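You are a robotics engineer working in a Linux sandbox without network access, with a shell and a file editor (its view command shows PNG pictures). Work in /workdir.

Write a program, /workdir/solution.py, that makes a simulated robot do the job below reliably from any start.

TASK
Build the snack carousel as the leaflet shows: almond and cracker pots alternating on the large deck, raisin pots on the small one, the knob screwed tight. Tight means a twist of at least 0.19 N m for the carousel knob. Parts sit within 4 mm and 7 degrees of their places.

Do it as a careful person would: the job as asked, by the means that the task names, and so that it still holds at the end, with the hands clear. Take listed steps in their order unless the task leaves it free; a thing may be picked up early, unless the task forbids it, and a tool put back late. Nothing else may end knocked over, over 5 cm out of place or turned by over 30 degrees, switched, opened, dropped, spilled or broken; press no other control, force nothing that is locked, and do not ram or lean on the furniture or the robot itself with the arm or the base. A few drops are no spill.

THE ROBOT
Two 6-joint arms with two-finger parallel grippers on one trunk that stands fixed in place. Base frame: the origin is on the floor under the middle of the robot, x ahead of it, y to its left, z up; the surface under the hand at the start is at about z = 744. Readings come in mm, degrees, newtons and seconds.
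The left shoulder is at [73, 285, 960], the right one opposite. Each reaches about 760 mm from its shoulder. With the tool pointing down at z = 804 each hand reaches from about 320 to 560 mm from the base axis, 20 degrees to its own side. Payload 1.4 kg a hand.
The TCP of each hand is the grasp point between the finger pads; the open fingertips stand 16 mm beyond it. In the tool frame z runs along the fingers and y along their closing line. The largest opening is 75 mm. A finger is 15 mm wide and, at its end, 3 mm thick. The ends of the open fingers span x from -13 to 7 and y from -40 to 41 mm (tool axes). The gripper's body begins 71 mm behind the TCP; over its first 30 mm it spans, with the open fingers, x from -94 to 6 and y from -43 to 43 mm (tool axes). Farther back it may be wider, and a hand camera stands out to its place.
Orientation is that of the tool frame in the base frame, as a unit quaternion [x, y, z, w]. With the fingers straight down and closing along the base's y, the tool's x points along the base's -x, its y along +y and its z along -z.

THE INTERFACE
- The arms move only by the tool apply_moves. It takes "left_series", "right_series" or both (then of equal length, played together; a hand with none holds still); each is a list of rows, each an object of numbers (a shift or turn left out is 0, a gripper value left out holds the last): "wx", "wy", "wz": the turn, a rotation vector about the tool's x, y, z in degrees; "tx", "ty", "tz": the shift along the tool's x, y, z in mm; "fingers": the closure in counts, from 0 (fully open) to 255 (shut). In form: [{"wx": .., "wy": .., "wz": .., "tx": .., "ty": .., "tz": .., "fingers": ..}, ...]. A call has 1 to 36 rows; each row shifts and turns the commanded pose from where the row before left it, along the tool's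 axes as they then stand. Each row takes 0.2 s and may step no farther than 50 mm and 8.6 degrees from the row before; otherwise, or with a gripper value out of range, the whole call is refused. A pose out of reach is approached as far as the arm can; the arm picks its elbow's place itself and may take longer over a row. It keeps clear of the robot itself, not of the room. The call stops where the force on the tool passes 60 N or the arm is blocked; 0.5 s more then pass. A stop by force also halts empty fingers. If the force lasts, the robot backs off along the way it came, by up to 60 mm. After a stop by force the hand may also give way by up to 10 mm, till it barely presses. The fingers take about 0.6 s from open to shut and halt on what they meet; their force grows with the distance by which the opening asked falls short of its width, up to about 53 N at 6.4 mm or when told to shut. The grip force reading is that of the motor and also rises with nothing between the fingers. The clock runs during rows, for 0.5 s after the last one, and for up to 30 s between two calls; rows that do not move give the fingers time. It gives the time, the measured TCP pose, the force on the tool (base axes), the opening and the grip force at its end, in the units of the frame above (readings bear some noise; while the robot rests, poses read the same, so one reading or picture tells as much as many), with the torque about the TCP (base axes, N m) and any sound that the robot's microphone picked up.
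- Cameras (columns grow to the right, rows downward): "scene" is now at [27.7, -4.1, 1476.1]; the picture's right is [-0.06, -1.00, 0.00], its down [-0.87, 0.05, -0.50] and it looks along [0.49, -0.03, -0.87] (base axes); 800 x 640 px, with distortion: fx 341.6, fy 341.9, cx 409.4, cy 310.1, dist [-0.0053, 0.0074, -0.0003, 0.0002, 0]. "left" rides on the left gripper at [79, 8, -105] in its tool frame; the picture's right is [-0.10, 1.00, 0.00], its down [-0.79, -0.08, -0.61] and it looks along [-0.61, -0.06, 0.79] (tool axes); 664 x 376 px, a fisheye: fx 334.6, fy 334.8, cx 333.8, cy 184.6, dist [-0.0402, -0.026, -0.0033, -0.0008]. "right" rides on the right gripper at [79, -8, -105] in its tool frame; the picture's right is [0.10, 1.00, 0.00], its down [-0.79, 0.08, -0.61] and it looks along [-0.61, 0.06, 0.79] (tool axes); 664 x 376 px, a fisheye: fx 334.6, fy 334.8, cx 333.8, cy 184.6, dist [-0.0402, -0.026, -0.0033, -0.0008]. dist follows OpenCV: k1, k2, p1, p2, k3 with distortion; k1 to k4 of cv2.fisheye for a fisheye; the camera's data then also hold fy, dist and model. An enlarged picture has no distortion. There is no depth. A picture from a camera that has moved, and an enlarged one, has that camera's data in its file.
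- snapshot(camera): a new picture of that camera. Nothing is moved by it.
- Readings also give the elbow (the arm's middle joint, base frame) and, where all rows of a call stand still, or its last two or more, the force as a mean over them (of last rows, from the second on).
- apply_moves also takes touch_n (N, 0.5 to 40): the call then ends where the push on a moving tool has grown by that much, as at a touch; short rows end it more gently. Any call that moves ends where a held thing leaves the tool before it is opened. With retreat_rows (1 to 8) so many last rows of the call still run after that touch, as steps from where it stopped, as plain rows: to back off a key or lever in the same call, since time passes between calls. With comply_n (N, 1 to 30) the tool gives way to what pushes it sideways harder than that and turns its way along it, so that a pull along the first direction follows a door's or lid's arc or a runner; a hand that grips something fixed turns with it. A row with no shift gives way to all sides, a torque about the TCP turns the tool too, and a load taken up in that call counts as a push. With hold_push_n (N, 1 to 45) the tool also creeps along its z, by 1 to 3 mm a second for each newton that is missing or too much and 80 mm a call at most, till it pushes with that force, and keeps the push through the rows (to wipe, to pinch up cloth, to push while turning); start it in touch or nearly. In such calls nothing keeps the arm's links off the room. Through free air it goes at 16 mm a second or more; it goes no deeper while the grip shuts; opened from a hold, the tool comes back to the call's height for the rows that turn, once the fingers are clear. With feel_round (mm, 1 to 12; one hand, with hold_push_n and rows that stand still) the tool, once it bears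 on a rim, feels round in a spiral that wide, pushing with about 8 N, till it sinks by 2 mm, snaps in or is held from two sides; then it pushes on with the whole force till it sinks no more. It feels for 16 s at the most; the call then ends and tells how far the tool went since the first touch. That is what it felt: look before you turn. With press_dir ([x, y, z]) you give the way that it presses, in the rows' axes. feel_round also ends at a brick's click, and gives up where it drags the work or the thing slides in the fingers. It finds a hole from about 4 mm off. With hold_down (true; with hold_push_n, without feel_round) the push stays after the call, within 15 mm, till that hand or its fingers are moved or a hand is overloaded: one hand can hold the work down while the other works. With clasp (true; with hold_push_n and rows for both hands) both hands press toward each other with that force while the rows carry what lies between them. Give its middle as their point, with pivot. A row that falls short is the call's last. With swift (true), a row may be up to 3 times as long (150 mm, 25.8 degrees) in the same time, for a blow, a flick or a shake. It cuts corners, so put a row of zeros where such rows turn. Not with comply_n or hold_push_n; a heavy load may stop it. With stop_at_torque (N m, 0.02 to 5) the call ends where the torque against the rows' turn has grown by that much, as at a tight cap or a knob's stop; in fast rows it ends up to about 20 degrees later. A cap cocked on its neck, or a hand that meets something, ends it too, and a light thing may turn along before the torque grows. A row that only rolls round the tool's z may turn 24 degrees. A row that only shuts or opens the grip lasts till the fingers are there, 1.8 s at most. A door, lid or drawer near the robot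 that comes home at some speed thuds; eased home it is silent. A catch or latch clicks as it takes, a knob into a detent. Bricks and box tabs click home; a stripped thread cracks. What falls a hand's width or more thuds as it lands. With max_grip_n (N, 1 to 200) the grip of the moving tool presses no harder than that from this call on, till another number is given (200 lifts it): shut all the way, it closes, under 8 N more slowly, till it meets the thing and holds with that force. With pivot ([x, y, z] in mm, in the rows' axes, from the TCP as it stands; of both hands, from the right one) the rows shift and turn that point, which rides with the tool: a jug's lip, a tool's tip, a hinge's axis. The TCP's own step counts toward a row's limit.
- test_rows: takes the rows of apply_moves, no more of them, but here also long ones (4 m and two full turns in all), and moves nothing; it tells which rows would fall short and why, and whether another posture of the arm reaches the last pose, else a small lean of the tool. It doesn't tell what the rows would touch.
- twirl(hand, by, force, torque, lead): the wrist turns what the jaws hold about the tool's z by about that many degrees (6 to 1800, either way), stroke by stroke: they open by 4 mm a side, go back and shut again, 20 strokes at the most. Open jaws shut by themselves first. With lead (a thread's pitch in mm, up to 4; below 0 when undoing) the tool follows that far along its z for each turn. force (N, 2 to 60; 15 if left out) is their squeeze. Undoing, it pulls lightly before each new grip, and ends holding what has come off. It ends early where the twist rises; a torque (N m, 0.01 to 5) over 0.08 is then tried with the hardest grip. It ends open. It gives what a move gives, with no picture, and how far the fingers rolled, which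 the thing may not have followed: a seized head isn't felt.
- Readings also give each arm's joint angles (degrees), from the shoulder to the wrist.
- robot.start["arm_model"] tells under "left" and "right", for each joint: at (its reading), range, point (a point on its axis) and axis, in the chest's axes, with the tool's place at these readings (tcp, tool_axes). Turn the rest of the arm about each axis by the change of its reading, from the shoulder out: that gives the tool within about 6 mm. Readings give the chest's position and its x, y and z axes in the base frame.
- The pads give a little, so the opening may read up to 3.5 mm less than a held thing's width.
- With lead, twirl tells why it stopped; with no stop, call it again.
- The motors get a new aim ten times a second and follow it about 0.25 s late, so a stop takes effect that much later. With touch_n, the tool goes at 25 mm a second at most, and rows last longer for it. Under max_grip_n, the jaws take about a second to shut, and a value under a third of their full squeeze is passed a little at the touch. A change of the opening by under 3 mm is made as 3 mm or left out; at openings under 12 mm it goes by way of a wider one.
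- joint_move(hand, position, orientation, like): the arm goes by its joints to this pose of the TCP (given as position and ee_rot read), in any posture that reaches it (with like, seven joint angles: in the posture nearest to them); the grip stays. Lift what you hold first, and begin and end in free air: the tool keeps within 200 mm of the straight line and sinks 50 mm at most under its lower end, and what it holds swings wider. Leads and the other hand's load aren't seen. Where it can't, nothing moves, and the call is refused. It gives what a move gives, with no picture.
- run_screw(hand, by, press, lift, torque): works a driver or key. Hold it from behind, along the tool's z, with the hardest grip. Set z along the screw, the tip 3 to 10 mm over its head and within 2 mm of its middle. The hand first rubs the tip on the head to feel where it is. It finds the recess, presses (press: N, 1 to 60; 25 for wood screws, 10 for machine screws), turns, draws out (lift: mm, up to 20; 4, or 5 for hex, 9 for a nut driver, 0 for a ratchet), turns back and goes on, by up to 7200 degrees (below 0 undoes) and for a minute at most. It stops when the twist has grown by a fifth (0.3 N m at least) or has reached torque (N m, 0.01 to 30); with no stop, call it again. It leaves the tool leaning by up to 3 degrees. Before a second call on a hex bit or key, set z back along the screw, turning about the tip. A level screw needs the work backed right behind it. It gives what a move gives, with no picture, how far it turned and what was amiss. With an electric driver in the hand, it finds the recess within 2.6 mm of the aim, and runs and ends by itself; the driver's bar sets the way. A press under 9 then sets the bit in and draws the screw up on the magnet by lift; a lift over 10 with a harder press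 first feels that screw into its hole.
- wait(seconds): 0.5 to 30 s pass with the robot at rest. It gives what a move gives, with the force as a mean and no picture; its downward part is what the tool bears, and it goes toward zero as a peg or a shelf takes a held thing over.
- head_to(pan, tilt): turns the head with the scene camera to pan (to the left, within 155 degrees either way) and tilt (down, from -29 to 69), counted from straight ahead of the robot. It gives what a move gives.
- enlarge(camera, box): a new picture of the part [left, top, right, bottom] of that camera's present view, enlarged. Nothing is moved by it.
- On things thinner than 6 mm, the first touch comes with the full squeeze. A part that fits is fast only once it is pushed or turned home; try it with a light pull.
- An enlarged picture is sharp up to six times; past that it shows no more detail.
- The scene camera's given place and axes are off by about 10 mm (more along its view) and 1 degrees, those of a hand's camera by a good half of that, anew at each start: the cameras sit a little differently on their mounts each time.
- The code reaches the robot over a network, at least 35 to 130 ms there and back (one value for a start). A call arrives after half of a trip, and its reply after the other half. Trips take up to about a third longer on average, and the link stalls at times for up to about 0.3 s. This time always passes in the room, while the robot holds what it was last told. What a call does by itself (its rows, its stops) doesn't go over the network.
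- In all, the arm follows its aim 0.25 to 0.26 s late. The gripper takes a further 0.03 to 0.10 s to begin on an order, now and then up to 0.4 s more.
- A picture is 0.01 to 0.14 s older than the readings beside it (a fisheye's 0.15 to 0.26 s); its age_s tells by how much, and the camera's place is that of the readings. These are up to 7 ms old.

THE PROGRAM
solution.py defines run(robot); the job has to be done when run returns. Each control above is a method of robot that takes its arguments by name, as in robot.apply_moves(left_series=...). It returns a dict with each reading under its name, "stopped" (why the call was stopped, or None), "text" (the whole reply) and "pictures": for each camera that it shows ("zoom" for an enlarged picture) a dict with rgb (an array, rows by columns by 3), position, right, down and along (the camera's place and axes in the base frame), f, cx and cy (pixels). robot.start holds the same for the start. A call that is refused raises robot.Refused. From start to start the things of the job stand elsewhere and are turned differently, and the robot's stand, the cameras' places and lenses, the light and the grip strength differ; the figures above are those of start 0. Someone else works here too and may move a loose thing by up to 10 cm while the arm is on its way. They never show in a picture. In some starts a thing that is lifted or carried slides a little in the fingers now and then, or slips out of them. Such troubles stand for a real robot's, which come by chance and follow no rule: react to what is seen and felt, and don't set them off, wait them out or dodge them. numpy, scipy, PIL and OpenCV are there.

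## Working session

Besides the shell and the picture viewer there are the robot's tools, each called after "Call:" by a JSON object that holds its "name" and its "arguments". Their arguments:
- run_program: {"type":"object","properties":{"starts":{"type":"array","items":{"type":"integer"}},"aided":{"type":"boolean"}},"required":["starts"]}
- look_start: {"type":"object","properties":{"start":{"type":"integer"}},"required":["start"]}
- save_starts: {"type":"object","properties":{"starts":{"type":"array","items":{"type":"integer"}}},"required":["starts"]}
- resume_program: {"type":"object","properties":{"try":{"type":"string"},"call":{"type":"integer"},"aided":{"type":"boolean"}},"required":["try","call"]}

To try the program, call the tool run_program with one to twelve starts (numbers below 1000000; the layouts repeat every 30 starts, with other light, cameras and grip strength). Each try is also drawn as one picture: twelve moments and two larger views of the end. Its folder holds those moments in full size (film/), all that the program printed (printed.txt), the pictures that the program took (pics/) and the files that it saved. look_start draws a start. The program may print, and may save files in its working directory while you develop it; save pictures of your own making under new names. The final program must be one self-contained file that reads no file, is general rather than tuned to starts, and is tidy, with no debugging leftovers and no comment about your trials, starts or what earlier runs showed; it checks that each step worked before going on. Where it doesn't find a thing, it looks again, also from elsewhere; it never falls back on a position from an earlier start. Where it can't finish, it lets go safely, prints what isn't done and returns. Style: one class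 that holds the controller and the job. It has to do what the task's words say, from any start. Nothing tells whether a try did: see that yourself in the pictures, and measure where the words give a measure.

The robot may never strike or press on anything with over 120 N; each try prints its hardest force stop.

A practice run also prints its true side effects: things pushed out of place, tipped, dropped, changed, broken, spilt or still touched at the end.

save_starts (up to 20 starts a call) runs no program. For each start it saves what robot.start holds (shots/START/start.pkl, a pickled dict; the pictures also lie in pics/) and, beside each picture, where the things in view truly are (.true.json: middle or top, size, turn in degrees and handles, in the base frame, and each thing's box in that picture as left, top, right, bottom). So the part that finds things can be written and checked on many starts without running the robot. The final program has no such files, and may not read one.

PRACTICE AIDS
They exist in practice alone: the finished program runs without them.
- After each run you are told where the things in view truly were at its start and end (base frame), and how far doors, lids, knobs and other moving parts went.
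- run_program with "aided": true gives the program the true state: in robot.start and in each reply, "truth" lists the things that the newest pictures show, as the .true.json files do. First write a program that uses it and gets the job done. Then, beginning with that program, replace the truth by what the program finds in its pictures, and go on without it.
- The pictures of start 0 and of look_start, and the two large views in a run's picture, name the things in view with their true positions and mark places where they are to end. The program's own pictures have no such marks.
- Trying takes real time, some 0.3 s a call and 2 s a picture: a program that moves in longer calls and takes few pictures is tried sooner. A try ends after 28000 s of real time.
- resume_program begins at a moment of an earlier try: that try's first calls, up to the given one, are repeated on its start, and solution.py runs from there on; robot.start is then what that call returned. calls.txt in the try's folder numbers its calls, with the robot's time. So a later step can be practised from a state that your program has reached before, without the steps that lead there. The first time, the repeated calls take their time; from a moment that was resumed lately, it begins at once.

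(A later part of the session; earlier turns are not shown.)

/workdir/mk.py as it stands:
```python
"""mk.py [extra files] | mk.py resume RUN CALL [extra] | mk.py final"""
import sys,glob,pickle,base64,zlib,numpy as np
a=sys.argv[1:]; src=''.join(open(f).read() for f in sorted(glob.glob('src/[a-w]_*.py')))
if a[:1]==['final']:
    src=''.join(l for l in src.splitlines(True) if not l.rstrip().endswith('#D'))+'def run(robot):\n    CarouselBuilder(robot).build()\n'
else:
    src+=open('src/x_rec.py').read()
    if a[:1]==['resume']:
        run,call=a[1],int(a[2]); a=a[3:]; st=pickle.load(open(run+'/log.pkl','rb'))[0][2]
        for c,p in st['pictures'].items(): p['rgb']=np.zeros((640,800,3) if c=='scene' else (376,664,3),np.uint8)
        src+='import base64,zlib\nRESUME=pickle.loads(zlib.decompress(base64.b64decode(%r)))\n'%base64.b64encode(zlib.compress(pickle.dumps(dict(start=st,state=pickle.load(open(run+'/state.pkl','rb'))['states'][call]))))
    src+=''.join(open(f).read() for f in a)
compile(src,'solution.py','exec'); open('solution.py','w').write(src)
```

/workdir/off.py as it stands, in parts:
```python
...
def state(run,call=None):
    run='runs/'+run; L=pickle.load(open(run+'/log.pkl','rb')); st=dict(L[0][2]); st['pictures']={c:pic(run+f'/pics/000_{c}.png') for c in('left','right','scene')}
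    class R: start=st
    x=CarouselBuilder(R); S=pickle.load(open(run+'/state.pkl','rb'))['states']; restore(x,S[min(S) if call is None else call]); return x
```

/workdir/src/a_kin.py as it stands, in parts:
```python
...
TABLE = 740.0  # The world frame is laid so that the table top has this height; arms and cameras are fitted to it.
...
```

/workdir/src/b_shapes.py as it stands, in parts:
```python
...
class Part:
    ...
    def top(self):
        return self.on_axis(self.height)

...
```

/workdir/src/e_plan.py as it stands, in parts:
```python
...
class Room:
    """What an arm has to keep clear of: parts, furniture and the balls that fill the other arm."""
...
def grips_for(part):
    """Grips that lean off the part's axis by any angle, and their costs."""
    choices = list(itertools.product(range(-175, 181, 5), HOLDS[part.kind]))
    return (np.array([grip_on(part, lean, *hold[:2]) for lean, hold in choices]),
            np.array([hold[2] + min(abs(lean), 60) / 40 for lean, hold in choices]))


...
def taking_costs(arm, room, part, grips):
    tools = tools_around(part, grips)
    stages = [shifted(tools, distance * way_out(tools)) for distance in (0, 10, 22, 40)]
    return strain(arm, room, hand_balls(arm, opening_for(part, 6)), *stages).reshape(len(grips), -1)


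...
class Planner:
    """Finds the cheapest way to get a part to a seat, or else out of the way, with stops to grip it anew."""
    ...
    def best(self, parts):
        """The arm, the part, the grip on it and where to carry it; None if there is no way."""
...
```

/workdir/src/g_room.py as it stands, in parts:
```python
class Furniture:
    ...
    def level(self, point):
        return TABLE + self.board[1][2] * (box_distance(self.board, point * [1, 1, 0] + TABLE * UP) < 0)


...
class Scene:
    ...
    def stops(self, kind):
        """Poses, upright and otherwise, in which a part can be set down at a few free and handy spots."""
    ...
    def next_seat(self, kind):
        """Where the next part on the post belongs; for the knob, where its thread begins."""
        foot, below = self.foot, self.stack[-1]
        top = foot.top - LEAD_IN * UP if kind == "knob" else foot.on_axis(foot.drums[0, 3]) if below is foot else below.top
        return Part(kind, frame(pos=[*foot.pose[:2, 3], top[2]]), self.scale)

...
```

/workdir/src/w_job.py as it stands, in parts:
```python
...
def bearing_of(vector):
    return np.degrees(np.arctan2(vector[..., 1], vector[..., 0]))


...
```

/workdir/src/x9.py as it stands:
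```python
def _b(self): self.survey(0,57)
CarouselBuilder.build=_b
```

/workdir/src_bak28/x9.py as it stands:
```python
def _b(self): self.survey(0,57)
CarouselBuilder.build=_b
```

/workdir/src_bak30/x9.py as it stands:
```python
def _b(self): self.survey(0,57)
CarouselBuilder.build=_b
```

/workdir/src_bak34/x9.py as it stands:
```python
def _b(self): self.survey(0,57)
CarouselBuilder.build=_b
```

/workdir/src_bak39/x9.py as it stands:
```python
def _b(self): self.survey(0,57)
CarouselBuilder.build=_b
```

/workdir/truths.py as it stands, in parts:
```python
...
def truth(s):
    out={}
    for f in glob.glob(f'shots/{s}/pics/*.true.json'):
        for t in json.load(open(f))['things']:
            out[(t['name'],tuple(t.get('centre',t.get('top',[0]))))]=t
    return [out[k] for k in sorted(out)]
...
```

```bash
cd /workdir && cat src/g_room.py; cat src/b_shapes.py
```

```text
class Furniture:
    """The table's frame (at the foot, x toward the back), with the wall, the leaflet and the parts' board as boxes."""

    LEAFLET, LEAFLET_LEAN = (424, 300), 33
    BOARD_SIZE, PEGS = (210, 390), [(-70, 76, BOARD), (-70, -2, BOARD)]

    def __init__(self, view, foot):
        self.view, self.origin = view, foot.pose[:3, 3]
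        rgb = cv2.GaussianBlur((view.rgb / view.white).astype(np.float32), (0, 0), 1.5)
        rgb[view.blocked > 0] = np.nan
        paper, warmth = rgb.min(2), (rgb[..., 0] - rgb[..., 2]) / (rgb.sum(2) + 0.1)
        turn, back = self.line(paper, 0, np.arange(85, 220), np.arange(-170, 170, 4))
        (width, height), ys, margin = self.LEAFLET, np.arange(-120, 120), -back - np.arange(2, 12)
        right, left = (self.rises(paper, turn + 90, ys + end * width / 2, margin) for end in (-1, 1))
        leaflet = self.frame(turn) @ frame(spin([0, 1, 0], self.LEAFLET_LEAN), [back, ys[np.argmax(right - left)], 0])
        turn, self.wall = self.line(warmth, 90, np.arange(-700, -560), np.arange(-190, 280, 4))
        turn, fronts = turn - 90, np.arange(-175, -225, -1)
        steps = norm(self.rises(rgb, turn, fronts, np.arange(-400, 400, 4)))
        self.front = fronts[np.argmax(steps > 0.5 * steps.max())] + 3
        self.pose = self.frame(turn)
        self.table = self.pose @ frame(pos=[self.front + 890, 0, -400]), np.array([900, 900, 400])
        self.board = self.find_board(turn, np.array([*self.BOARD_SIZE, 2 * BOARD]) * foot.scale / 2)
        self.pegs = [(self.board[0] @ frame(pos=np.multiply(peg, foot.scale)), np.array([4, 4, 8])) for peg in self.PEGS]
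        self.boxes = [(leaflet @ frame(pos=[40, 0, height / 2]), np.array([40, width / 2, height / 2])),
                      (self.pose @ frame(pos=[0, self.wall - 200, 0]), np.array([900, 200, 900])),
                      (self.pose @ frame(pos=[520, 0, 0]), np.array([200, 900, 900]))]

    def frame(self, turn):
        return frame(spin(UP, turn), self.origin)

    def sheet(self, image, turn, xs, ys, height=0):
        """The picture's values on a grid that is turned about the foot."""
        points = np.stack(np.broadcast_arrays(xs[:, None], ys, height), -1)
        return sample(image, self.view.project(carry(self.frame(turn), points)))

    def rises(self, image, turn, xs, ys):
        return np.nansum(self.sheet(image, turn, xs + 3, ys) - self.sheet(image, turn, xs - 3, ys), 1)

    def line(self, image, turn, xs, ys):
        """Turn and place of the line across which the picture's values rise most."""
        turns = turn + np.arange(-16, 16, 0.5)
        rises = np.array([self.rises(image, turn, xs, ys) for turn in turns])
        return turns[rises.max(1).argmax()], xs[rises.max(0).argmax()]

    def find_board(self, table_turn, half):
        xs, ys = np.arange(-260, 260, 2), np.arange(-640, -20, 2)
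        border = np.zeros(half[:2].round().astype(int) + 1)
        border[[0, -1]], border[:, [0, -1]] = 1, -1
        grain, best = cv2.GaussianBlur(self.view.grain, (0, 0), 2), []
        for turn in table_turn + np.arange(-12, 12, 0.5):
            normal = self.view.project(self.origin + spin(UP, turn)[:, 0]) - self.view.project(self.origin)
            crosswise = self.sheet(grain, turn, xs, ys, half[2]) @ doubled(unit(normal))
            match = cv2.filter2D(crosswise, -1, border, borderType=cv2.BORDER_CONSTANT)
            best.append((match.max(), turn, xs[match.max(1).argmax()], ys[match.max(0).argmax()]))
        _, turn, x, y = max(best)
        return self.frame(turn) @ frame(pos=[x, y, 0]), half

    def chance(self, points):
        """How readily a part is believed to be at these points: not off the table, less so by the leaflet."""
        over = carry(inverse(self.pose), points)[..., 0] > self.front - 60
        gaps = np.array([box_distance(box, points) for box in self.boxes])
        return (over & (gaps.min(0) > -3)) * np.clip(gaps[0] / 60, 0.5, 1)

    def level(self, point):
        return TABLE + self.board[1][2] * (box_distance(self.board, point * [1, 1, 0] + TABLE * UP) < 0)


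SURE = 0.87
LEAD_IN = 4.3  # How far the knob goes onto the stud before its thread begins.
ORDER = ["bearing", "large deck", *["pot"] * 6, "long spacer", "small deck", *["pot"] * 3, "short spacer", "collar", "knob"]
COUNTS = {"large deck": 1, "small deck": 1, "raisin pot": 3, "cracker pot": 3, "almond pot": 3,
          "bearing": 1, "long spacer": 1, "short spacer": 1, "knob": 1, "collar": 1}


class Scene:
    """What is known of the table: the parts, the furniture, and the filter that ties them to arms and cameras."""

    def __init__(self, view):
        self.head = view.carrier = Head(view.pose)
        finder = Finder([view], [], lambda points: np.abs(points[..., 1]) < 300)
        self.stack, self.pots = list(finder.find(models_of("foot", np.arange(0.86, 1.18, 0.02), [TABLE]), 1, 0.55, 0.45)), []
        if not self.stack:
            raise Trouble("the foot is not in sight")
        self.foot, self.last_seen = self.stack[0], {}
        self.estimate, self.furniture = Estimate(self.foot.scale), Furniture(view, self.foot)
        finder.chance = self.furniture.chance
        self.loose = [deck for kind in DECKS for deck in finder.find(models_of(kind, [self.scale], self.levels[1:]), 1, 0.65, 0.5)]
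        self.restart([], [view])
        for kind in POTS[::-1]:
            for pot in finder.find(models_of(kind, [self.scale], self.levels, True), 3, 0.88, 0.88):
                sight = pot.top - view.eye
                pot.pose = shifted(pot.pose, sight * (self.furniture.level(pot.middle) - pot.lowest) / sight[2])
                self.loose.append(pot)
                self.estimate.enter(pot, [40, 40, 3, 4, 4, 0])
        self.observe(view)

    @property
    def scale(self):
        return self.estimate.scale

    @property
    def levels(self):
        return TABLE + np.array([0, BOARD * self.scale])

    @property
    def carousel(self):
        return [*self.stack, *self.pots]

    @property
    def decks(self):
        return [part for part in self.stack if part.kind in DECKS]

    @property
    def parts(self):
        return [*self.stack, *self.pots, *self.loose]

    def enter(self, part, shift):
        """Takes a loose part into the filter; one that stands flat on table or board is held to that."""
        spread, plumb = np.array([shift, shift, 3, 4, 4, 4], float), np.copysign(UP, part.axis)
        if angle_between(part.axis, plumb) < 5:
            part.pose = turn_about(part.on_axis(part.drums[0, 3]), aligning(part.axis, plumb)) @ part.pose
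            spread[3:] = 0, 0, 5 * (part.kind in DECKS)
            on_its_board = part.kind in DECKS and part.kind not in self.last_seen
            miss = min(self.levels[int(on_its_board):] - part.lowest, key=abs)
            if abs(miss) < 3.5 or on_its_board:
                part.pose, spread[2] = shifted(part.pose, miss * UP), 0.1
        self.estimate.enter(part, spread)

    def drop(self, *parts):
        for part in dict.fromkeys(parts):
            next(group for group in (self.loose, self.pots, self.stack) if part in group).remove(part)
            self.estimate.forget(part)
            self.last_seen[part.kind] = part.middle

    def restart(self, arms, views):
        """Goes through the views afresh, beginning from what is now believed."""
        self.estimate.enter(self.estimate, [4])
        self.estimate.enter(self.head, Head.SPREAD)
        for arm in arms:
            self.estimate.enter(arm, Arm.SPREAD)
        for part in self.parts:
            self.enter(part, 40)
        return [self.observe(view, reaches=(5, 3, 2, 2)) for view in views]

    def observe(self, view, carried=(), **options):
        """Corrects the filter by a view, and tells whether it fitted. If it fits well only with the arm farther off
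        than was thought, that is believed."""
        estimate = self.estimate
        for wander, least in (1, 0.64), (8, 0.64), (1, 0.45):
            covariance = estimate.covariance.copy()
            if view.carrier is not self.head:
                estimate.loosen(view.carrier, wander * Arm.WANDER)
            if estimate.observe(view, self.parts, [*self.parts, *carried], least=least, **options):
                return True
            estimate.covariance = covariance
        return False

    def fit(self, views, parts, carried=()):
        """The share of these parts' outlines that lies on edges in the views."""
        return support([Edges.of(view, part, 3, [*self.parts, *carried]) for view in views for part in parts])

    def missing(self):
        return {kind: lack for kind, count in COUNTS.items() if (lack := count - sum(part.kind == kind for part in self.parts))}

    def lost(self, views, parts, bar=0.25, share_in_view=0.7):
        """Those of these parts that the views should show but do not."""
        found = {part: [Edges.of(view, part, 3, self.parts) for view in views] for part in parts}
        return [part for part in parts if support(found[part]) < bar
                and any(edges.share_in_view > share_in_view and edges.trust.sum() > 15 for edges in found[part])]

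    def turn(self, deck, degrees):
        """Takes a deck and its pots to be turned by so much."""
        motion = turn_about(deck.middle, spin(UP, degrees))
        for part in self.riders(deck):
            part.pose = motion @ part.pose

    def find_turn(self, views, deck, carried=()):
        """Finds anew how a deck is turned, if it and its pots do not fit the views. Tells whether it had turned."""

        def merit(degrees):
            self.turn(deck, degrees)
            fit = self.fit(views, self.riders(deck), carried)
            self.turn(deck, -degrees)
            return fit - abs(degrees) / 2000 - 0.03 * (degrees != 0)

        if degrees := 0 if merit(0) > 0.7 else max(range(-180, 180, 2), key=merit):
            print('   turned by', degrees, merit(0), merit(degrees))  #D
            self.turn(deck, degrees)
            self.estimate.loosen_together(self.riders(deck), 0, 1.5)
        return degrees != 0

    def follow_carousel(self, view):
        """Finds the carousel anew in a view from overhead, if it is not as it was."""
        for shift in 4, 15, 50, 50:
            if shift > 4 and self.fit([view], self.carousel) > 0.62:
                return
            self.estimate.loosen_together(self.carousel, shift, 0)
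            if self.estimate.observe(view, self.stack, self.parts, (5, 3, 2, 2), search=True, least=0.3):
                for deck in self.decks[::-1]:
                    self.find_turn([view], deck)
                self.estimate.loosen_together(self.carousel, 1.5, 0)
                self.estimate.observe(view, self.carousel, self.parts)

    def perches(self):
        """The radius and the heights of each floor of the carousel that a stray part may lie on."""
        return [(deck.radius, deck.pose[2, 3] + deck.drums[2, 2:4]) for deck in self.decks] or [
            (self.foot.radius, TABLE + self.foot.drums[:1, 3])]

    def lost_by_the_post(self, kind):
        return kind in self.missing() and kind in self.last_seen and norm((self.last_seen[kind] - self.foot.top)[:2]) < 170

    def search_post(self, finder):
        """Looks whether the part that belongs on the post next, and was lost by it, has ended up at its seat."""
        kind = self.next_kind
        if self.lost_by_the_post(kind):
            seat = self.next_seat(kind)
            moves = frame(spin(UP, AROUND[:16])) if kind in DECKS else frame(pos=-UP * np.arange(9 if kind == "knob" else 1)[:, None])
            fits = [fit_part(seat.at(seat.pose @ move), finder.views, [1, 1, 1, 1, 1, 5], (3, 2), self.parts) for move in moves]
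            ratings = [finder.rate(part, finder.views)[0] for part in fits]
            print('  on post', kind, max(ratings))  #D
            if max(ratings) > 0.72:
                self.stack.append(part := fits[np.argmax(ratings)])
                self.estimate.enter(part, [0.5, 0.5, 0.5, 0.5, 0.5, 2 * (kind in DECKS)])
                finder.known.append(part)

    def align(self, view):
        """Moves a view that fits the known parts poorly onto their edges, if that makes it fit well."""
        pose, moved = view.pose, np.zeros(6)
        if 0 < self.fit([view], self.parts) < 0.72:
            for reach in 10, 6, 4, 2:
                found = [Edges.of(view, part, reach, self.parts) for part in self.parts]
                step = step_onto(found, view.eye, moved, [1, 1, 1, 0.4, 0.4, 0.4])
                view.pose, moved = inverse(nudge(view.eye, step)) @ view.pose, moved + step
            if self.fit([view], self.parts) < 0.78:
                view.pose = pose

    def search_floors(self, finder, kind, least, spare_seeds):
        """Looks for parts of one kind on the table, and on the carousel if one was lost by it. Gives their ratings."""
        floors, ratings, post = [(self.furniture.chance, self.furniture.level, [], self.levels)], {}, self.foot.top
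        if self.lost_by_the_post(kind):
            floors += [(lambda points, reach=radius + 25: norm((points - post)[..., :2]) < reach, None, self.stack, levels)
                       for radius, levels in self.perches()]
        for finder.chance, finder.level, finder.bases, levels in floors:
            if kind in self.missing():
                found = finder.find(models_of(kind, [self.scale], levels), self.missing()[kind], SURE, least, spare_seeds)
                self.loose += found
                ratings |= found
        return ratings

    def search(self, views):
        """Looks for the missing parts in these views, of which the first is from overhead. Gives the doubtful finds."""
        for view in views:
            view.pose = view.carrier.camera(view)[0]
            match_white(view, views[0])
        finder, ratings = Finder(views, self.parts, None), {}
        self.search_post(finder)
        for least, spare_seeds in (SURE, 9), (0.72, 9), (0.54, 26):
            for view in views[1:] if self.missing() else ():
                self.align(view)
            for kind in self.missing():
                ratings |= self.search_floors(finder, kind, least, spare_seeds)
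        for part in ratings:
            self.enter(part, 2)
        return [part for part, rating in ratings.items() if rating < SURE]

    def stops(self, kind):
        """Poses, upright and otherwise, in which a part can be set down at a few free and handy spots."""
        model, furniture = Part(kind, np.eye(4), self.scale), self.furniture
        reach = max(model.radius, model.height / 2)
        points = level_grid(TABLE + 15, 10).reshape(-1, 3)
        x, y, _ = carry(inverse(furniture.pose), points).T
        flat = np.abs(box_distance((furniture.board[0], furniture.board[1] + 500 * UP), points)) > reach + 8
        gaps = np.min([*(part.distance(points) for part in self.loose), *(box_distance(box, points) - 30 for box in furniture.boxes),
                       *(2 * box_distance(peg, points) - reach for peg in furniture.pegs),
                       2 * (norm(points - self.foot.pose[:3, 3]) - self.sweep) - reach], 0) - reach
        side = y > 200 if kind in DECKS else y < 60
        merit = np.where(flat & side & (gaps > 15) & (x > furniture.front + reach + 18), np.minimum(gaps, 50), -np.inf)
        stops = []
        for handy in ([440, 300],) if kind in DECKS else ([440, -270], [340, -200], [350, 0]):
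            best = np.argmax(merit - norm(points[:, :2] - handy) / 4)
            if np.isfinite(merit[best]):
                upended = [spin([0, 1, 0], 180)] * (kind not in WASHERS) + list(spin(UP, AROUND[::6]) @ spin([0, 1, 0], 90))
                for rot in np.eye(3), *(upended if model.height > model.radius and not stops else ()):
                    stop = Part.around(kind, points[best], rot[:, 2], self.scale)
                    stops.append(stop.at(shifted(stop.pose, (furniture.level(points[best]) - stop.lowest) * UP)))
                merit[norm(points - points[best]) < 50] = -np.inf
        return stops

    @property
    def sweep(self):
        """How far from the post the table has to be clear for the large deck."""
        return DRUMS["large deck"][0, 4] * self.scale + 14

    def in_the_sweep(self):
        return [part for part in self.loose if part.kind not in DECKS
                and norm((np.vstack(list(part.rims())) - self.foot.top)[:, :2]).min() < self.sweep]

    @property
    def next_kind(self):
        """What the leaflet has next; None once all parts are on."""
        return [*ORDER, None][len(self.carousel) - 1]

    def next_seat(self, kind):
        """Where the next part on the post belongs; for the knob, where its thread begins."""
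        foot, below = self.foot, self.stack[-1]
        top = foot.top - LEAD_IN * UP if kind == "knob" else foot.on_axis(foot.drums[0, 3]) if below is foot else below.top
        return Part(kind, frame(pos=[*foot.pose[:2, 3], top[2]]), self.scale)

    @property
    def knob_gap(self):
        """How far the knob on the stud is above the post's shoulder."""
        return self.stack[-1].pose[2, 3] - self.foot.on_axis(self.foot.drums[1, 3])[2]

    def riders(self, deck):
        """A deck and the pots on it."""
        return [deck, *(pot for pot in self.pots if (pot.kind == "raisin pot") == (deck.kind == "small deck"))]

    def free_rings(self, deck):
        return [ring for ring in range(len(deck.drums) - 2)
                if all(norm(pot.middle - self.ring_seat(deck, ring).middle) > 25 for pot in self.pots)]

    def ring_seat(self, deck, ring):
        """Where the pot in one of a deck's rings belongs."""
        x, y, z = deck.drums[2 + ring, :3]
        return Part(POTS[2 if deck.kind == "small deck" else ring % 2], frame(pos=carry(deck.pose, [x, y, z])), self.scale)


# ------------------------------------------------------------------- parts
# Every part is a set of drums (x, y, bottom, top, radius below, radius above, bore), in mm at scale 1.

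POTS = ("almond pot", "cracker pot", "raisin pot")
DECKS = ("large deck", "small deck")
WASHERS = ("bearing", "long spacer", "short spacer", "collar")


def ring_of(count, distance, drum):
    angles = 2 * np.pi * np.arange(count) / count
    return [(distance * np.cos(a), distance * np.sin(a), *drum) for a in angles]


LARGE_POT = [(0, 0, 48, 60, 24, 24, 0), (0, 0, 0, 48, 23.2, 23.2, 0)]
DRUMS = {kind: np.array(drums, float) for kind, drums in {
    "almond pot": LARGE_POT,
    "cracker pot": LARGE_POT,
    "raisin pot": [(0, 0, 34.2, 46, 20, 20, 0), (0, 0, 0, 34.2, 19, 19, 0)],
    "bearing": [(0, 0, 8.4, 12, 23.9, 23.9, 5.3), (0, 0, 0, 3.6, 23.9, 23.9, 5.3), (0, 0, 3.9, 8.1, 22.5, 22.5, 5.3)],
    "long spacer": [(0, 0, 0, 40, 12, 12, 5.3)],
    "short spacer": [(0, 0, 0, 18, 12, 12, 5.3)],
    "collar": [(0, 0, 0, 9.4, 14.3, 14.3, 5.35)],
    "knob": [(0, 0, 19.5, 34, 19, 19, 0), (0, 0, 34, 40, 19, 13, 0), (0, 0, 14, 19.5, 12.5, 19, 0),
             (0, 0, 0, 14, 11, 11, 4.3)],
    "large deck": [(0, 0, 0, 7.4, 101, 101, 5.35), (0, 0, 7.9, 38, 15, 15, 5.35),
                   *ring_of(6, 70, (7.8, 13.8, 28.55, 28.55, 25.45))],
    "small deck": [(0, 0, 0, 7.4, 78, 78, 5.35), (0, 0, 7.9, 34, 15, 15, 5.35),
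                   *ring_of(3, 50, (7.8, 13.8, 24.55, 24.55, 21.45))],
    "foot": [(0, 0, 0, 20, 75, 75, 0), (0, 0, 20, 172, 5, 5, 0), (0, 0, 172, 186, 3.8, 3.8, 0)],
}.items()}
MASSES = {"large deck": 0.27, "small deck": 0.16, "almond pot": 0.07, "cracker pot": 0.07, "raisin pot": 0.04,
          "bearing": 0.08, "knob": 0.04}
TOP, BOTTOM, BORE_TOP, BORE_BOTTOM, FLANK = range(5)


class Part:
    """A part at a pose; its origin is the middle of its underside, its z the axis."""

    def __init__(self, kind, pose, scale):
        self.kind, self.pose, self.scale = kind, pose, scale

    @classmethod
    def around(cls, kind, middle, axis, scale):
        part = cls(kind, frame(aligning(UP, axis), middle), scale)
        return part.at(shifted(part.pose, -part.axis * part.height / 2))

    def at(self, pose):
        return Part(self.kind, pose, self.scale)

    def adjust(self, change):
        self.pose = nudge(self.middle, change) @ self.pose

    @property
    def mass(self):
        return MASSES.get(self.kind, 0.01) * self.scale ** 3

    @property
    def drums(self):
        return DRUMS[self.kind] * self.scale

    @property
    def height(self):
        return self.drums[:, 3].max()

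    @property
    def radius(self):
        return self.drums[0, 4]

    @property
    def girth(self):
        """Its width where it is gripped."""
        return 2 * self.drums[int(self.kind in DECKS), 4]

    @property
    def axis(self):
        return self.pose[:3, 2]

    @property
    def middle(self):
        return self.on_axis(self.height / 2)

    @property
    def core(self):
        """The middle of its first drum."""
        return self.on_axis(self.drums[0, 2:4].mean())

    @property
    def top(self):
        return self.on_axis(self.height)

    @property
    def tilt(self):
        return angle_between(self.axis, UP)

    @property
    def lowest(self):
        """Height of the lowest point."""
        drums, upright = self.drums, self.axis[2]
        return self.pose[2, 3] + (drums[:, 2:4] * upright - drums[:, 4:6] * np.sqrt(max(0, 1 - upright ** 2))).min()

    @property
    def flipped(self):
        return self.at(self.pose @ turn_about(self.height / 2 * UP, spin([1, 0, 0], 180)))

    def on_axis(self, height):
        return self.pose[:3, 3] + height * self.axis

    def rims(self):
        """For each of the main drums, points round its rims and its flank."""
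        for x, y, z0, z1, radius, _, _ in self.drums[:2 if self.kind in DECKS else 4]:
            angles = np.linspace(0, 2 * np.pi, int(6 + radius / 2.5), endpoint=False)
            heights = np.linspace(z0, z1, 2 + int((z1 - z0) / 25))
            yield carry(self.pose, [(x + radius * np.cos(a), y + radius * np.sin(a), z) for z in heights for a in angles])

    def distance(self, points):
        """Signed distance of points from the part's surface."""
        local = carry(inverse(self.pose), points)[..., None, :]
        drums = self.drums
        radial = norm(local[..., :2] - drums[:, :2]) - drums[:, 4:6].mean(1)
        axial = np.maximum(drums[:, 2] - local[..., 2], local[..., 2] - drums[:, 3])
        outside = np.hypot(np.maximum(radial, 0), np.maximum(axial, 0))
        return (outside + np.minimum(np.maximum(radial, axial), 0)).min(-1)

    def hides(self, points, eye, margin=-0.08):
        """Which points (in the part's own frame, as is the eye) lie behind it."""
        x, y, z0, z1, r0, r1, bore = self.drums.T
        way = eye - points
        rise = np.where(np.abs(way[:, 2:]) < 1e-6, 1e-6, way[:, 2:])
        ends = np.stack([(z0 - margin - points[:, 2:]) / rise, (z1 + margin - points[:, 2:]) / rise])
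        first, last = np.maximum(ends.min(0), 0), np.minimum(ends.max(0), 1)
        px, py, dx, dy = points[:, :1] - x, points[:, 1:2] - y, way[:, :1], way[:, 1:2]
        nearest = np.clip(-(px * dx + py * dy) / (dx * dx + dy * dy + 1e-9), first, last)
        t = np.stack([first, last, nearest])
        radial = np.hypot(px + t * dx, py + t * dy)
        wall = r0 + (r1 - r0) * (points[:, 2:] + t * rise - z0) / (z1 - z0) + margin
        return ((first < last) & (radial < wall).any(0) & (radial[:2].max(0) > bore - margin)).any(1)

    def outline(self, eye, spacing):
        """Visible edge points and their tangents in the part's own frame, each with (drum, edge, is a crease)."""
        eye = carry(inverse(self.pose), eye)
        points, tangents, tags = [], [], []
        for index, (x, y, z0, z1, r0, r1, bore) in enumerate(self.drums):
            bearing = np.arctan2(eye[1] - y, eye[0] - x)
            grazing = (r0 + (r1 - r0) * (eye[2] - z0) / (z1 - z0)) / max(np.hypot(eye[0] - x, eye[1] - y), 1e-6)
            for edge, z, r in ((TOP, z1, r1), (BOTTOM, z0, r0), (BORE_TOP, z1, bore), (BORE_BOTTOM, z0, bore)):
                face_seen = eye[2] > z if edge in (TOP, BORE_TOP) else eye[2] < z
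                if r == 0 or (edge >= BORE_TOP and not face_seen and bore < z1 - z0):
                    continue
                count = int(np.clip(2 * np.pi * r / spacing, 14, 120))
                a = 2 * np.pi * np.arange(count) / count
                out = np.stack([np.cos(a), np.sin(a), 0 * a], 1)
                wall_seen = np.cos(a - bearing) > grazing
                points.append([x, y, z] + r * out)
                tangents.append(out[:, [1, 0, 2]] * [-1, 1, 0])
                tags.append(np.stack([0 * a + index, 0 * a + edge, (wall_seen != (edge >= BORE_TOP)) == face_seen], 1))
            if abs(grazing) < 0.97:
                count = max(2, int((z1 - z0) * np.hypot(*unit(eye)[:2]) / spacing))
                for a in bearing + np.arccos(grazing) * np.array([-1, 1]):
                    out = np.array([np.cos(a), np.sin(a), 0])
                    along = (r1 - r0) * out + (z1 - z0) * UP
                    points.append([x, y, z0] + r0 * out + ((np.arange(count) + 0.5) / count)[:, None] * along)
                    tangents.append(np.tile(unit(along), (count, 1)))
                    tags.append(np.tile([index, FLANK, 0], (count, 1)))
        points, tangents, tags = np.vstack(points), np.vstack(tangents), np.vstack(tags).astype(int)
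        seen = ~self.hides(points, eye)
        return points[seen], tangents[seen], tags[seen]


# -------------------------------------------------------------------- hand
# In the tool frame, with y counted outward from a finger's inner face.

FINGERTIP = np.array([0.5, 0, 16])
FINGER_OUTLINE = np.array([(-47.6, 2.1, -32.2), (-17.1, 0, 1.35), (-4.2, -0.07, 15.38), (5.93, 0, 15.5),
                           (6.57, 2.6, 15.92), (6.45, 7.06, -8.6), (6.8, 7.6, -12.32), (6.8, 21.76, -46.22)])
# Rows of balls that fill a finger: z, radius, first x, last x, count.
FINGER_ROWS = [(14.5, 1.5, -3.5, 4.5, 3), (9, 2, -8, 4, 3), (2, 2.6, -14, 3.5, 4), (-7, 3.6, -21, 2.5, 4),
               (-18, 5.3, -31, 0.7, 4), (-31, 8, -41, -2, 4), (-46, 11, -56, -5, 4), (-67, 12.5, -78, -6, 5)]
FINGER_BALLS = np.array([(x, r, z, r) for z, r, first, last, count in FINGER_ROWS
                         for x in np.linspace(first, last, count)])
BODY_BALLS = np.array([*((x, y, -82, 11) for x in (-83, -63, -44, -24, -5) for y in (-32, -16, 0, 16, 32)),
                       (-44, 0, -118, 36), (-78, 0, -105, 18), *((x, 0, -120, 7) for x in range(0, 71, 12)),
                       (88, 0, -119, 17)], float)
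# Balls along the links: where they lie, counted in links from the shoulder to the wrist's motor, and their radii.
LINK_SHARES = np.maximum(1 - np.abs(np.r_[0.7, 1:2:7j, 2.5, 3, 3.6, 4][:, None] - np.arange(5)), 0)
LINK_RADII = np.array([45, 60, 55, 50, 45, 42, 42, 47, 44, 42, 38, 41])


def hand_balls(arm, opening):
    """Balls (x, y, z, radius) that fill the hand and its camera."""
    finger = FINGER_BALLS + [0, opening / 2, 0, 0]
    body = BODY_BALLS.copy()
    body[:, 1] += arm.mount[1, 3] * np.clip(body[:, 0] / arm.mount[0, 3], 0, 1)
    return np.vstack([finger, finger * [1, -1, 1, 1], body])


def arm_balls(arm, joints, balls):
    """Middles and radii of balls that fill the arm, led by the given ones that ride on the tool."""
    poses, places = arm.chain(joints)
    return np.concatenate([carry(poses, balls[:, :3]), LINK_SHARES @ places], 1), np.r_[balls[:, 3], LINK_RADII]


def finger_edges(opening):
    """Points along both fingers' outlines, as the hand's camera sees them, and their tangents."""
    points, tangents = [], []
    for a, b in zip(FINGER_OUTLINE, FINGER_OUTLINE[1:]):
        count = max(2, int(norm(b - a) / 3))
        points += [a + (b - a) * (i + 0.5) / count + [0, opening / 2, 0] for i in range(count)]
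        tangents += [unit(b - a)] * count
    points, tangents = np.array(points), np.array(tangents)
    return np.vstack([points, points * [1, -1, 1]]), np.vstack([tangents, tangents * [-1, 1, -1]])
```

```bash
cd /workdir && python3 mk.py src/x9.py
```

```text
(no output)
```

Call:
{"name": "run_program", "arguments": {"starts": [227,250]}}

```text
start 227: the program ran to its end; ended at 158 s after 77 calls; force stops 0; side effects: none; picture: runs/040_start227/film.png
truly, at the start (base frame, mm): thrust bearing middle [351.0, -158.0, 763.0], turned -88.0 degrees; large deck middle [350.0, 243.0, 775.0], turned 93.0 degrees; almond pot middle [534.0, -93.0, 788.0], turned 58.0 degrees; cracker pot middle [533.0, -185.0, 788.0], turned 6.0 degrees; almond pot middle [531.0, -376.0, 788.0], turned 121.0 degrees; cracker pot middle [537.0, -287.0, 788.0], turned 141.0 degrees; almond pot middle [452.0, -212.0, 788.0], turned -119.0 degrees; cracker pot middle [433.0, -126.0, 788.0], turned 167.0 degrees; long spacer middle [363.0, -197.0, 778.0], turned -102.0 degrees; small deck middle [457.0, 488.0, 773.0], turned 9.0 degrees; raisin pot middle [559.0, -491.0, 781.0], turned -101.0 degrees; raisin pot middle [453.0, -295.0, 781.0], turned -79.0 degrees; raisin pot middle [293.0, -340.0, 768.0], turned 86.0 degrees; short spacer middle [357.0, -102.0, 766.0], turned 55.0 degrees; brass collar middle [374.0, -403.0, 761.0], turned 66.0 degrees; carousel knob middle [441.0, -465.0, 778.0], turned -56.0 degrees
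truly, at the end (base frame, mm): thrust bearing middle [351.0, -158.0, 763.0], turned -88.0 degrees; large deck middle [350.0, 243.0, 775.0], turned 93.0 degrees; almond pot middle [534.0, -93.0, 788.0], turned 58.0 degrees; cracker pot middle [533.0, -185.0, 788.0], turned 6.0 degrees; almond pot middle [531.0, -376.0, 788.0], turned 121.0 degrees; cracker pot middle [537.0, -287.0, 788.0], turned 141.0 degrees; almond pot middle [452.0, -212.0, 788.0], turned -119.0 degrees; cracker pot middle [433.0, -126.0, 788.0], turned 167.0 degrees; long spacer middle [363.0, -197.0, 778.0], turned -102.0 degrees; small deck middle [457.0, 488.0, 773.0], turned 9.0 degrees; raisin pot middle [559.0, -491.0, 781.0], turned -101.0 degrees; raisin pot middle [453.0, -295.0, 781.0], turned -79.0 degrees; raisin pot middle [293.0, -340.0, 768.0], turned 86.0 degrees; short spacer middle [357.0, -102.0, 766.0], turned 55.0 degrees; brass collar middle [374.0, -403.0, 761.0], turned 66.0 degrees; carousel knob middle [441.0, -465.0, 778.0], turned -56.0 degrees
9 0.73/6
  find almond pot 
  find almond pot 0.83/0* 0.69/179 0.73/6
                                                                                                                                                                                                                                                                                                                                                                                                                                                                                                                                                                                                                                                                                                                                                                                                                                                                                                                                                                                                                                                                                                                                                                                                                                                                                                                 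                                                                                                                                                                                                                                                                                                                                                                                                                                                                                                                                                                                                                                                                                                                                                                                                                                                                                                                                                                                                                                                                                                                                                                               
END t 157.5 real 263 cpu 107

start 250: the program ran to its end; ended at 157 s after 77 calls; force stops 0; side effects: none; picture: runs/040_start250/film.png
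truly, at the start (base frame, mm): thrust bearing middle [507.0, -177.0, 750.0], turned -40.0 degrees; large deck middle [559.0, 173.0, 762.0], turned 176.0 degrees; almond pot middle [667.0, -136.0, 768.0], turned -52.0 degrees; cracker pot middle [564.0, -395.0, 773.0], turned 36.0 degrees; almond pot middle [657.0, -419.0, 773.0], turned 120.0 degrees; cracker pot middle [657.0, -344.0, 773.0], turned 80.0 degrees; almond pot middle [482.0, -99.0, 764.0], turned -12.0 degrees; cracker pot middle [587.0, -194.0, 773.0], turned -160.0 degrees; long spacer middle [500.0, -384.0, 763.0], turned 156.0 degrees; small deck middle [600.0, 453.0, 761.0], turned -154.0 degrees; raisin pot middle [698.0, -555.0, 757.0], turned -50.0 degrees; raisin pot middle [574.0, -296.0, 766.0], turned 156.0 degrees; raisin pot middle [437.0, -457.0, 754.0], turned -90.0 degrees; short spacer middle [520.0, -318.0, 753.0], turned -65.0 degrees; brass collar middle [484.0, -511.0, 747.0], turned 170.0 degrees; carousel knob middle [547.0, -497.0, 763.0], turned 68.0 degrees
truly, at the end (base frame, mm): thrust bearing middle [507.0, -177.0, 750.0], turned -40.0 degrees; large deck middle [559.0, 173.0, 762.0], turned 176.0 degrees; almond pot middle [667.0, -136.0, 768.0], turned -52.0 degrees; cracker pot middle [564.0, -395.0, 773.0], turned 36.0 degrees; almond pot middle [657.0, -419.0, 773.0], turned 120.0 degrees; cracker pot middle [657.0, -344.0, 773.0], turned 80.0 degrees; almond pot middle [482.0, -99.0, 764.0], turned -12.0 degrees; cracker pot middle [587.0, -194.0, 773.0], turned -160.0 degrees; long spacer middle [500.0, -384.0, 763.0], turned 156.0 degrees; small deck middle [600.0, 453.0, 761.0], turned -154.0 degrees; raisin pot middle [698.0, -555.0, 757.0], turned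 -50.0 degrees; raisin pot middle [574.0, -296.0, 766.0], turned 156.0 degrees; raisin pot middle [437.0, -457.0, 754.0], turned -90.0 degrees; short spacer middle [520.0, -318.0, 753.0], turned -65.0 degrees; brass collar middle [484.0, -511.0, 747.0], turned 170.0 degrees; carousel knob middle [547.0, -497.0, 763.0], turned 68.0 degrees
arin 0.82 knob 0.79 collar 0.57 short  0.75
  find long spacer 0.92/0*
                                                                                                                                                                                                                                                                                                                                                                                                                                                                                                                                                                                                                                                                                                                                                                                                                                                                                                                                                                                                                                                                                                                                                                                                                                                                                                                                                                                                                                                                                                                                                                                                                                                                                                                                                                                                                                                                                                                                                                                                                                                                    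                                                                                                                                                                                                                                                                                                                                                                                                                            
END t 156.4 real 205 cpu 51
```

```bash
cd /workdir && export OMP_NUM_THREADS=1 OPENBLAS_NUM_THREADS=1 && python3 mk.py final && cat data.py | head -20 && cat > t227.py <<'EOF'
import sys; from off import *
for run,kind in (('040_start227','bearing'),('040_start250','collar')):
    x=state(run); S=x.scene; F=S.furniture
    print(run,'scale',S.scale,'foot',S.foot.pose[:3,3],'levels',S.levels,'TABLE',TABLE)
    print(' board',F.board[0][:3,3],bearing_of(F.board[0][:3,0]),F.board[1],'pegs',[p[0][:3,3] for p in F.pegs],'wall',F.wall,'front',F.front,'turn',bearing_of(F.pose[:3,0]))
    for p in S.loose: print('  ',p.kind,p.middle,'tilt %.0f lowest %.1f level %.1f'%(p.tilt,p.lowest,F.level(p.middle)))
    part=[p for p in S.loose if p.kind==kind][0]
    G,C=grips_for(part)
    for name,parts in (('all',S.parts),('alone',[part])):
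        room=Room(parts,F); T=taking_costs(x.right,room,part,G); print(name,'taking min',T.min(),'n',np.isfinite(T).sum())
    F2=copy.copy(F); F2.pegs=[]; T=taking_costs(x.right,Room([part],F2),part,G); print('no pegs',T.min(),np.isfinite(T).sum())
    F2=copy.copy(F); F2.boxes=[]; T=taking_costs(x.right,Room([part],F2),part,G); print('no boxes',T.min(),np.isfinite(T).sum())
EOF
python3 t227.py
```

```text
import json,glob,os,numpy as np,pickle
from PIL import Image
from truths import truth
def pic(f):
    p=json.load(open(f[:-4]+'.json')); p['rgb']=np.array(Image.open(f).convert('RGB')); p['file']=f; return p
def pics(run): return sorted(glob.glob(run+'/pics/*.png'),key=lambda f:(int(os.path.basename(f).split('_')[0]),f))
RUNS={int(r.split('start')[1]):r for r in glob.glob('runs/00[678]_start*')}
def tile(ims,cols,name='m.png'):
    h=max(i.shape[0] for i in ims); w=max(i.shape[1] for i in ims); rows=(len(ims)+cols-1)//cols
    W=np.zeros((rows*h,cols*w,3),np.uint8)
    for k,i in enumerate(ims): W[k//cols*h:k//cols*h+i.shape[0],k%cols*w:k%cols*w+i.shape[1]]=i if i.ndim==3 else i[...,None]
    Image.fromarray(W).save(name)
import cv2
def load(*names,g=None):
    import sys
    g=g or sys._getframe(1).f_globals
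    for f in sorted(glob.glob('src/[a-w]_*.py')): exec(compile(open(f).read(),f,'exec'),g)
    np.set_printoptions(precision=2,suppress=True,linewidth=190)
    globals().update({k:v for k,v in g.items() if k not in globals()})
KIND={'thrust bearing':'bearing','brass collar':'collar','carousel knob':'knob','marble foot':'foot'}
040_start227 scale 1.0552011699596175 foot [465.6  22.4 740.4] levels [740.  749.5] TABLE 740.0
 board [ 451.8 -301.8  740.1] 0.5 [110.8 205.8   9.5] pegs [array([ 377.2, -222.2,  749.6]), array([ 377.9, -304.6,  749.6])] wall -598 front -187 turn 0.0
   large deck [351.9 235.1 769.5] tilt 0 lowest 749.4 level 740.0
   small deck [460.6 479.8 767.4] tilt 0 lowest 749.4 level 740.0
   raisin pot [ 453.5 -303.6  772.4] tilt 0 lowest 748.1 level 749.5
   raisin pot [ 558.8 -501.7  772. ] tilt 0 lowest 747.8 level 749.5
   raisin pot [ 292.1 -348.3  760.7] tilt 90 lowest 739.5 level 740.0
   cracker pot [ 433.8 -134.1  779.8] tilt 0 lowest 748.2 level 749.5
   cracker pot [ 537.6 -295.8  779.7] tilt 0 lowest 748.0 level 749.5
   cracker pot [ 533.8 -193.5  779.5] tilt 0 lowest 747.8 level 749.5
   almond pot [ 529.7 -385.1  781.1] tilt 0 lowest 749.4 level 749.5
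   almond pot [ 452.8 -220.9  779.8] tilt 0 lowest 748.1 level 749.5
   long spacer [ 363.  -204.8  770.6] tilt 0 lowest 749.5 level 749.5
   short spacer [ 357.2 -109.7  758.9] tilt 0 lowest 749.4 level 749.5
   knob [ 439.9 -474.7  769.9] tilt 0 lowest 748.8 level 749.5
   collar [ 372.8 -411.8  754.2] tilt 0 lowest 749.3 level 749.5
   bearing [ 351.7 -165.9  755.7] tilt 0 lowest 749.4 level 749.5
   almond pot [ 535.  -101.2  781.2] tilt 0 lowest 749.5 level 749.5
all taking min 1.2468074896020838 n 500
alone taking min 1.2435112328482796 n 1179
no pegs 1.2435112328482796 1189
no boxes 1.2435112328482796 1179
040_start250 scale 0.9520740805878785 foot [591.7 -16.  740.4] levels [740.  748.6] TABLE 740.0
 board [ 583.1 -336.3  740.1] 0.5 [100.3 186.2   8.6] pegs [array([ 515.6, -264.3,  748.7]), array([ 516.2, -338.8,  748.7])] wall -596 front -186 turn 1.5000000000000002
   large deck [552.1 178.2 766.7] tilt 0 lowest 748.6 level 740.0
   small deck [589.5 457.2 764.6] tilt 0 lowest 748.5 level 740.0
   raisin pot [ 571.6 -289.   770.4] tilt 0 lowest 748.5 level 748.6
   raisin pot [ 698.6 -546.   761.9] tilt 0 lowest 740.0 level 740.0
   raisin pot [ 437.2 -451.3  759.9] tilt 90 lowest 740.7 level 740.0
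   cracker pot [ 655.6 -335.9  776.6] tilt 0 lowest 748.0 level 748.6
   cracker pot [ 584.2 -187.3  777. ] tilt 0 lowest 748.4 level 748.6
   cracker pot [ 563.2 -387.9  777.1] tilt 0 lowest 748.6 level 748.6
   almond pot [ 656.8 -410.8  776.5] tilt 0 lowest 748.0 level 748.6
   almond pot [478.7 -93.  768.5] tilt 0 lowest 739.9 level 740.0
   almond pot [ 663.3 -128.2  771.6] tilt 13 lowest 738.7 level 740.0
   bearing [ 504.3 -171.3  754.3] tilt 0 lowest 748.6 level 748.6
   knob [ 547.7 -490.4  768.2] tilt 0 lowest 749.2 level 748.6
   collar [ 488.8 -509.4  745. ] tilt 37 lowest 733.2 level 748.6
   short spacer [ 518.2 -311.8  757.2] tilt 0 lowest 748.6 level 748.6
   long spacer [ 498.9 -377.9  767.6] tilt 0 lowest 748.6 level 748.6
all taking min inf n 0
alone taking min inf n 0
no pegs inf 0
no boxes inf 0
```

```bash
cd /workdir && export OMP_NUM_THREADS=1 OPENBLAS_NUM_THREADS=1 && sed -n 55,110p runs/039_start227/calls.txt | tr '\n' ';'; echo; sed -n 55,110p runs/040_start227/calls.txt | tr '\n' ';'; echo; cat > t227.py <<'EOF'
import sys; from off import *
x=state('040_start227'); S=x.scene; F=S.furniture
seat=S.next_seat('bearing'); entry=S.foot.top[2]-seat.pose[2,3]
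P=Planner(x.arms,Room(S.parts,F),S.stops('bearing'),seat,entry)
print([o.min() for o in P.onward.values()],[s.middle for s in P.stops]); print(P.best([p for p in S.loose if p.kind=='bearing']))
for t in truth(10):
    if 'collar' in t['name']: print(t)
EOF
python3 t227.py; grep -v '^ *$' runs/040_start227/printed.txt | cut -c1-200; grep -v '^ *$' runs/040_start250/printed.txt | cut -c1-200
```

```text
55 97.7 s wait;56 97.8 s snapshot;57 100.2 s apply_moves;58 101.3 s wait;59 101.4 s snapshot;60 104.5 s apply_moves;61 105.5 s wait;62 105.6 s snapshot;63 141.2 s apply_moves;64 142.3 s wait;65 142.3 s snapshot;66 145.4 s apply_moves;67 146.5 s wait;68 146.6 s snapshot;69 149.5 s apply_moves;70 150.6 s wait;71 150.6 s snapshot;72 152.5 s apply_moves;73 153.6 s wait;74 153.6 s snapshot;75 157.1 s apply_moves;76 158.2 s wait;77 158.2 s snapshot;78 160.5 s apply_moves;79 161.6 s wait;80 161.6 s snapshot;81 164.7 s apply_moves;82 165.8 s wait;83 165.8 s snapshot;84 197.0 s apply_moves;85 198.6 s apply_moves;86 199.4 s apply_moves;87 204.3 s apply_moves;88 204.3 s enlarge;89 204.4 s enlarge;90 204.5 s enlarge;91 215.0 s enlarge;92 215.1 s enlarge;93 215.1 s enlarge;94 225.1 s enlarge;95 225.2 s enlarge;96 225.3 s enlarge;97 235.6 s enlarge;98 235.7 s enlarge;99 235.8 s enlarge;100 246.4 s enlarge;101 246.5 s enlarge;102 246.6 s enlarge;103 256.9 s enlarge;104 257.0 s enlarge;105 257.1 s enlarge;106 267.3 s enlarge;107 267.4 s enlarge;108 267.5 s enlarge;
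55 97.6 s wait;56 97.7 s snapshot;57 100.3 s apply_moves;58 101.3 s wait;59 101.4 s snapshot;60 104.5 s apply_moves;61 105.5 s wait;62 105.6 s snapshot;63 140.8 s apply_moves;64 141.9 s wait;65 141.9 s snapshot;66 144.4 s apply_moves;67 145.5 s wait;68 145.6 s snapshot;69 149.4 s apply_moves;70 150.5 s wait;71 150.6 s snapshot;72 153.6 s apply_moves;73 154.7 s wait;74 154.8 s snapshot;75 156.4 s apply_moves;76 157.5 s wait;77 157.6 s snapshot;
[np.float64(1.443264192012169), np.float64(1.4480586022091413)] [array([ 400. , -270. ,  755.8]), array([ 400. , -350. ,  755.8]), array([330. , -50. , 746.3])]
 plan left bearing [ 352. -166.  756.] tilt 0 lean -55 hold 3 cost 6.8 take 5.4 stops 0 seat
(<off.Arm object at 0x7fc9ed989010>, <off.Part object at 0x7fc9ed7f25b0>, array([[-0.5,  0.4,  0.8, -9.4],
       [ 0.2,  0.9, -0.3,  3.9],
       [-0.8,  0. , -0.6, 16. ],
       [ 0. ,  0. ,  0. ,  1. ]]), <off.Part object at 0x7fc9ed844c00>)
{'name': 'brass collar', 'centre': [484.0, -511.0, 747.0], 'size': [28.0, 26.0, 9.0], 'yaw': 170.0, 'tilt': 36, 'foot_top_z': [734.0, 760.0], 'box': [52, 227, 63, 243]}
  find foot 0.60/0*
  find large deck 0.90/0*
  find small deck 0.84/0*
  find raisin pot 1.02/0* 1.00/0* 0.58/0
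  find cracker pot 0.97/0* 0.96/0* 0.97/0*
  find almond pot 0.86/0 0.83/0 0.72/0 0.50/0 0.56/0 0.55/0
calib 7 8 1.0591396553954584
calib 11 19 1.0553136188960033
  find raisin pot 1.09/0* 1.09/0* 0.97/90*
  find cracker pot 1.06/0* 1.08/0* 1.06/0*
  find almond pot 0.94/0* 0.92/0* 0.80/0 0.62/178 0.68/10
  find bearing 0.86/0
  find long spacer 0.89/0*
  find short spacer 0.91/0*
  find knob 0.90/0*
  find collar 1.11/0*
  find almond pot 0.80/0* 0.55/177 0.63/178
  find bearing 0.92/0*
supports large  0.86 small  0.75 raisin 0.87 raisin 0.84 raisin 0.78 cracke 0.88 cracke 0.86 cracke 0.88 almond 0.67 almond 0.78 long s 0.91 short  0.89 knob 0.82 collar 0.89 bearin 0.86
  find almond pot 0.83/0 0.69/179 0.73/6
  find almond pot 
  find almond pot 0.83/0* 0.69/179 0.73/6
END t 157.5 real 263 cpu 107
  find foot 0.68/0*
  find large deck 1.00/0*
  find small deck 0.94/0*
  find raisin pot 1.03/0* 1.02/0* 0.55/0 0.55/0
  find cracker pot 0.98/0* 0.97/0* 0.97/0*
  find almond pot 0.92/0* 0.94/0* 0.73/0 0.55/0 0.53/0 0.62/0 0.54/0 0.59/0
calib 7 8 0.9574118013155745
calib 11 19 0.9548545332872815
  find raisin pot 1.12/0* 1.16/0* 0.91/89*
  find cracker pot 1.08/0* 1.06/0* 1.12/0*
  find almond pot 1.07/0* 1.07/0* 0.93/12*
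  find bearing 0.90/0*
  find long spacer 0.79/0 0.79/0
  find short spacer 0.81/0
  find knob 1.07/0*
  find collar 0.93/36*
  find long spacer 0.85/0* 0.84/0
  find short spacer 0.88/0*
supports large  0.84 small  0.78 raisin 0.71 raisin 0.78 raisin 0.75 cracke 0.79 cracke 0.82 cracke 0.79 almond 0.77 almond 0.87 almond 0.82 bearin 0.82 knob 0.79 collar 0.57 short  0.75
  find long spacer 0.92/0*
END t 156.4 real 205 cpu 51
```

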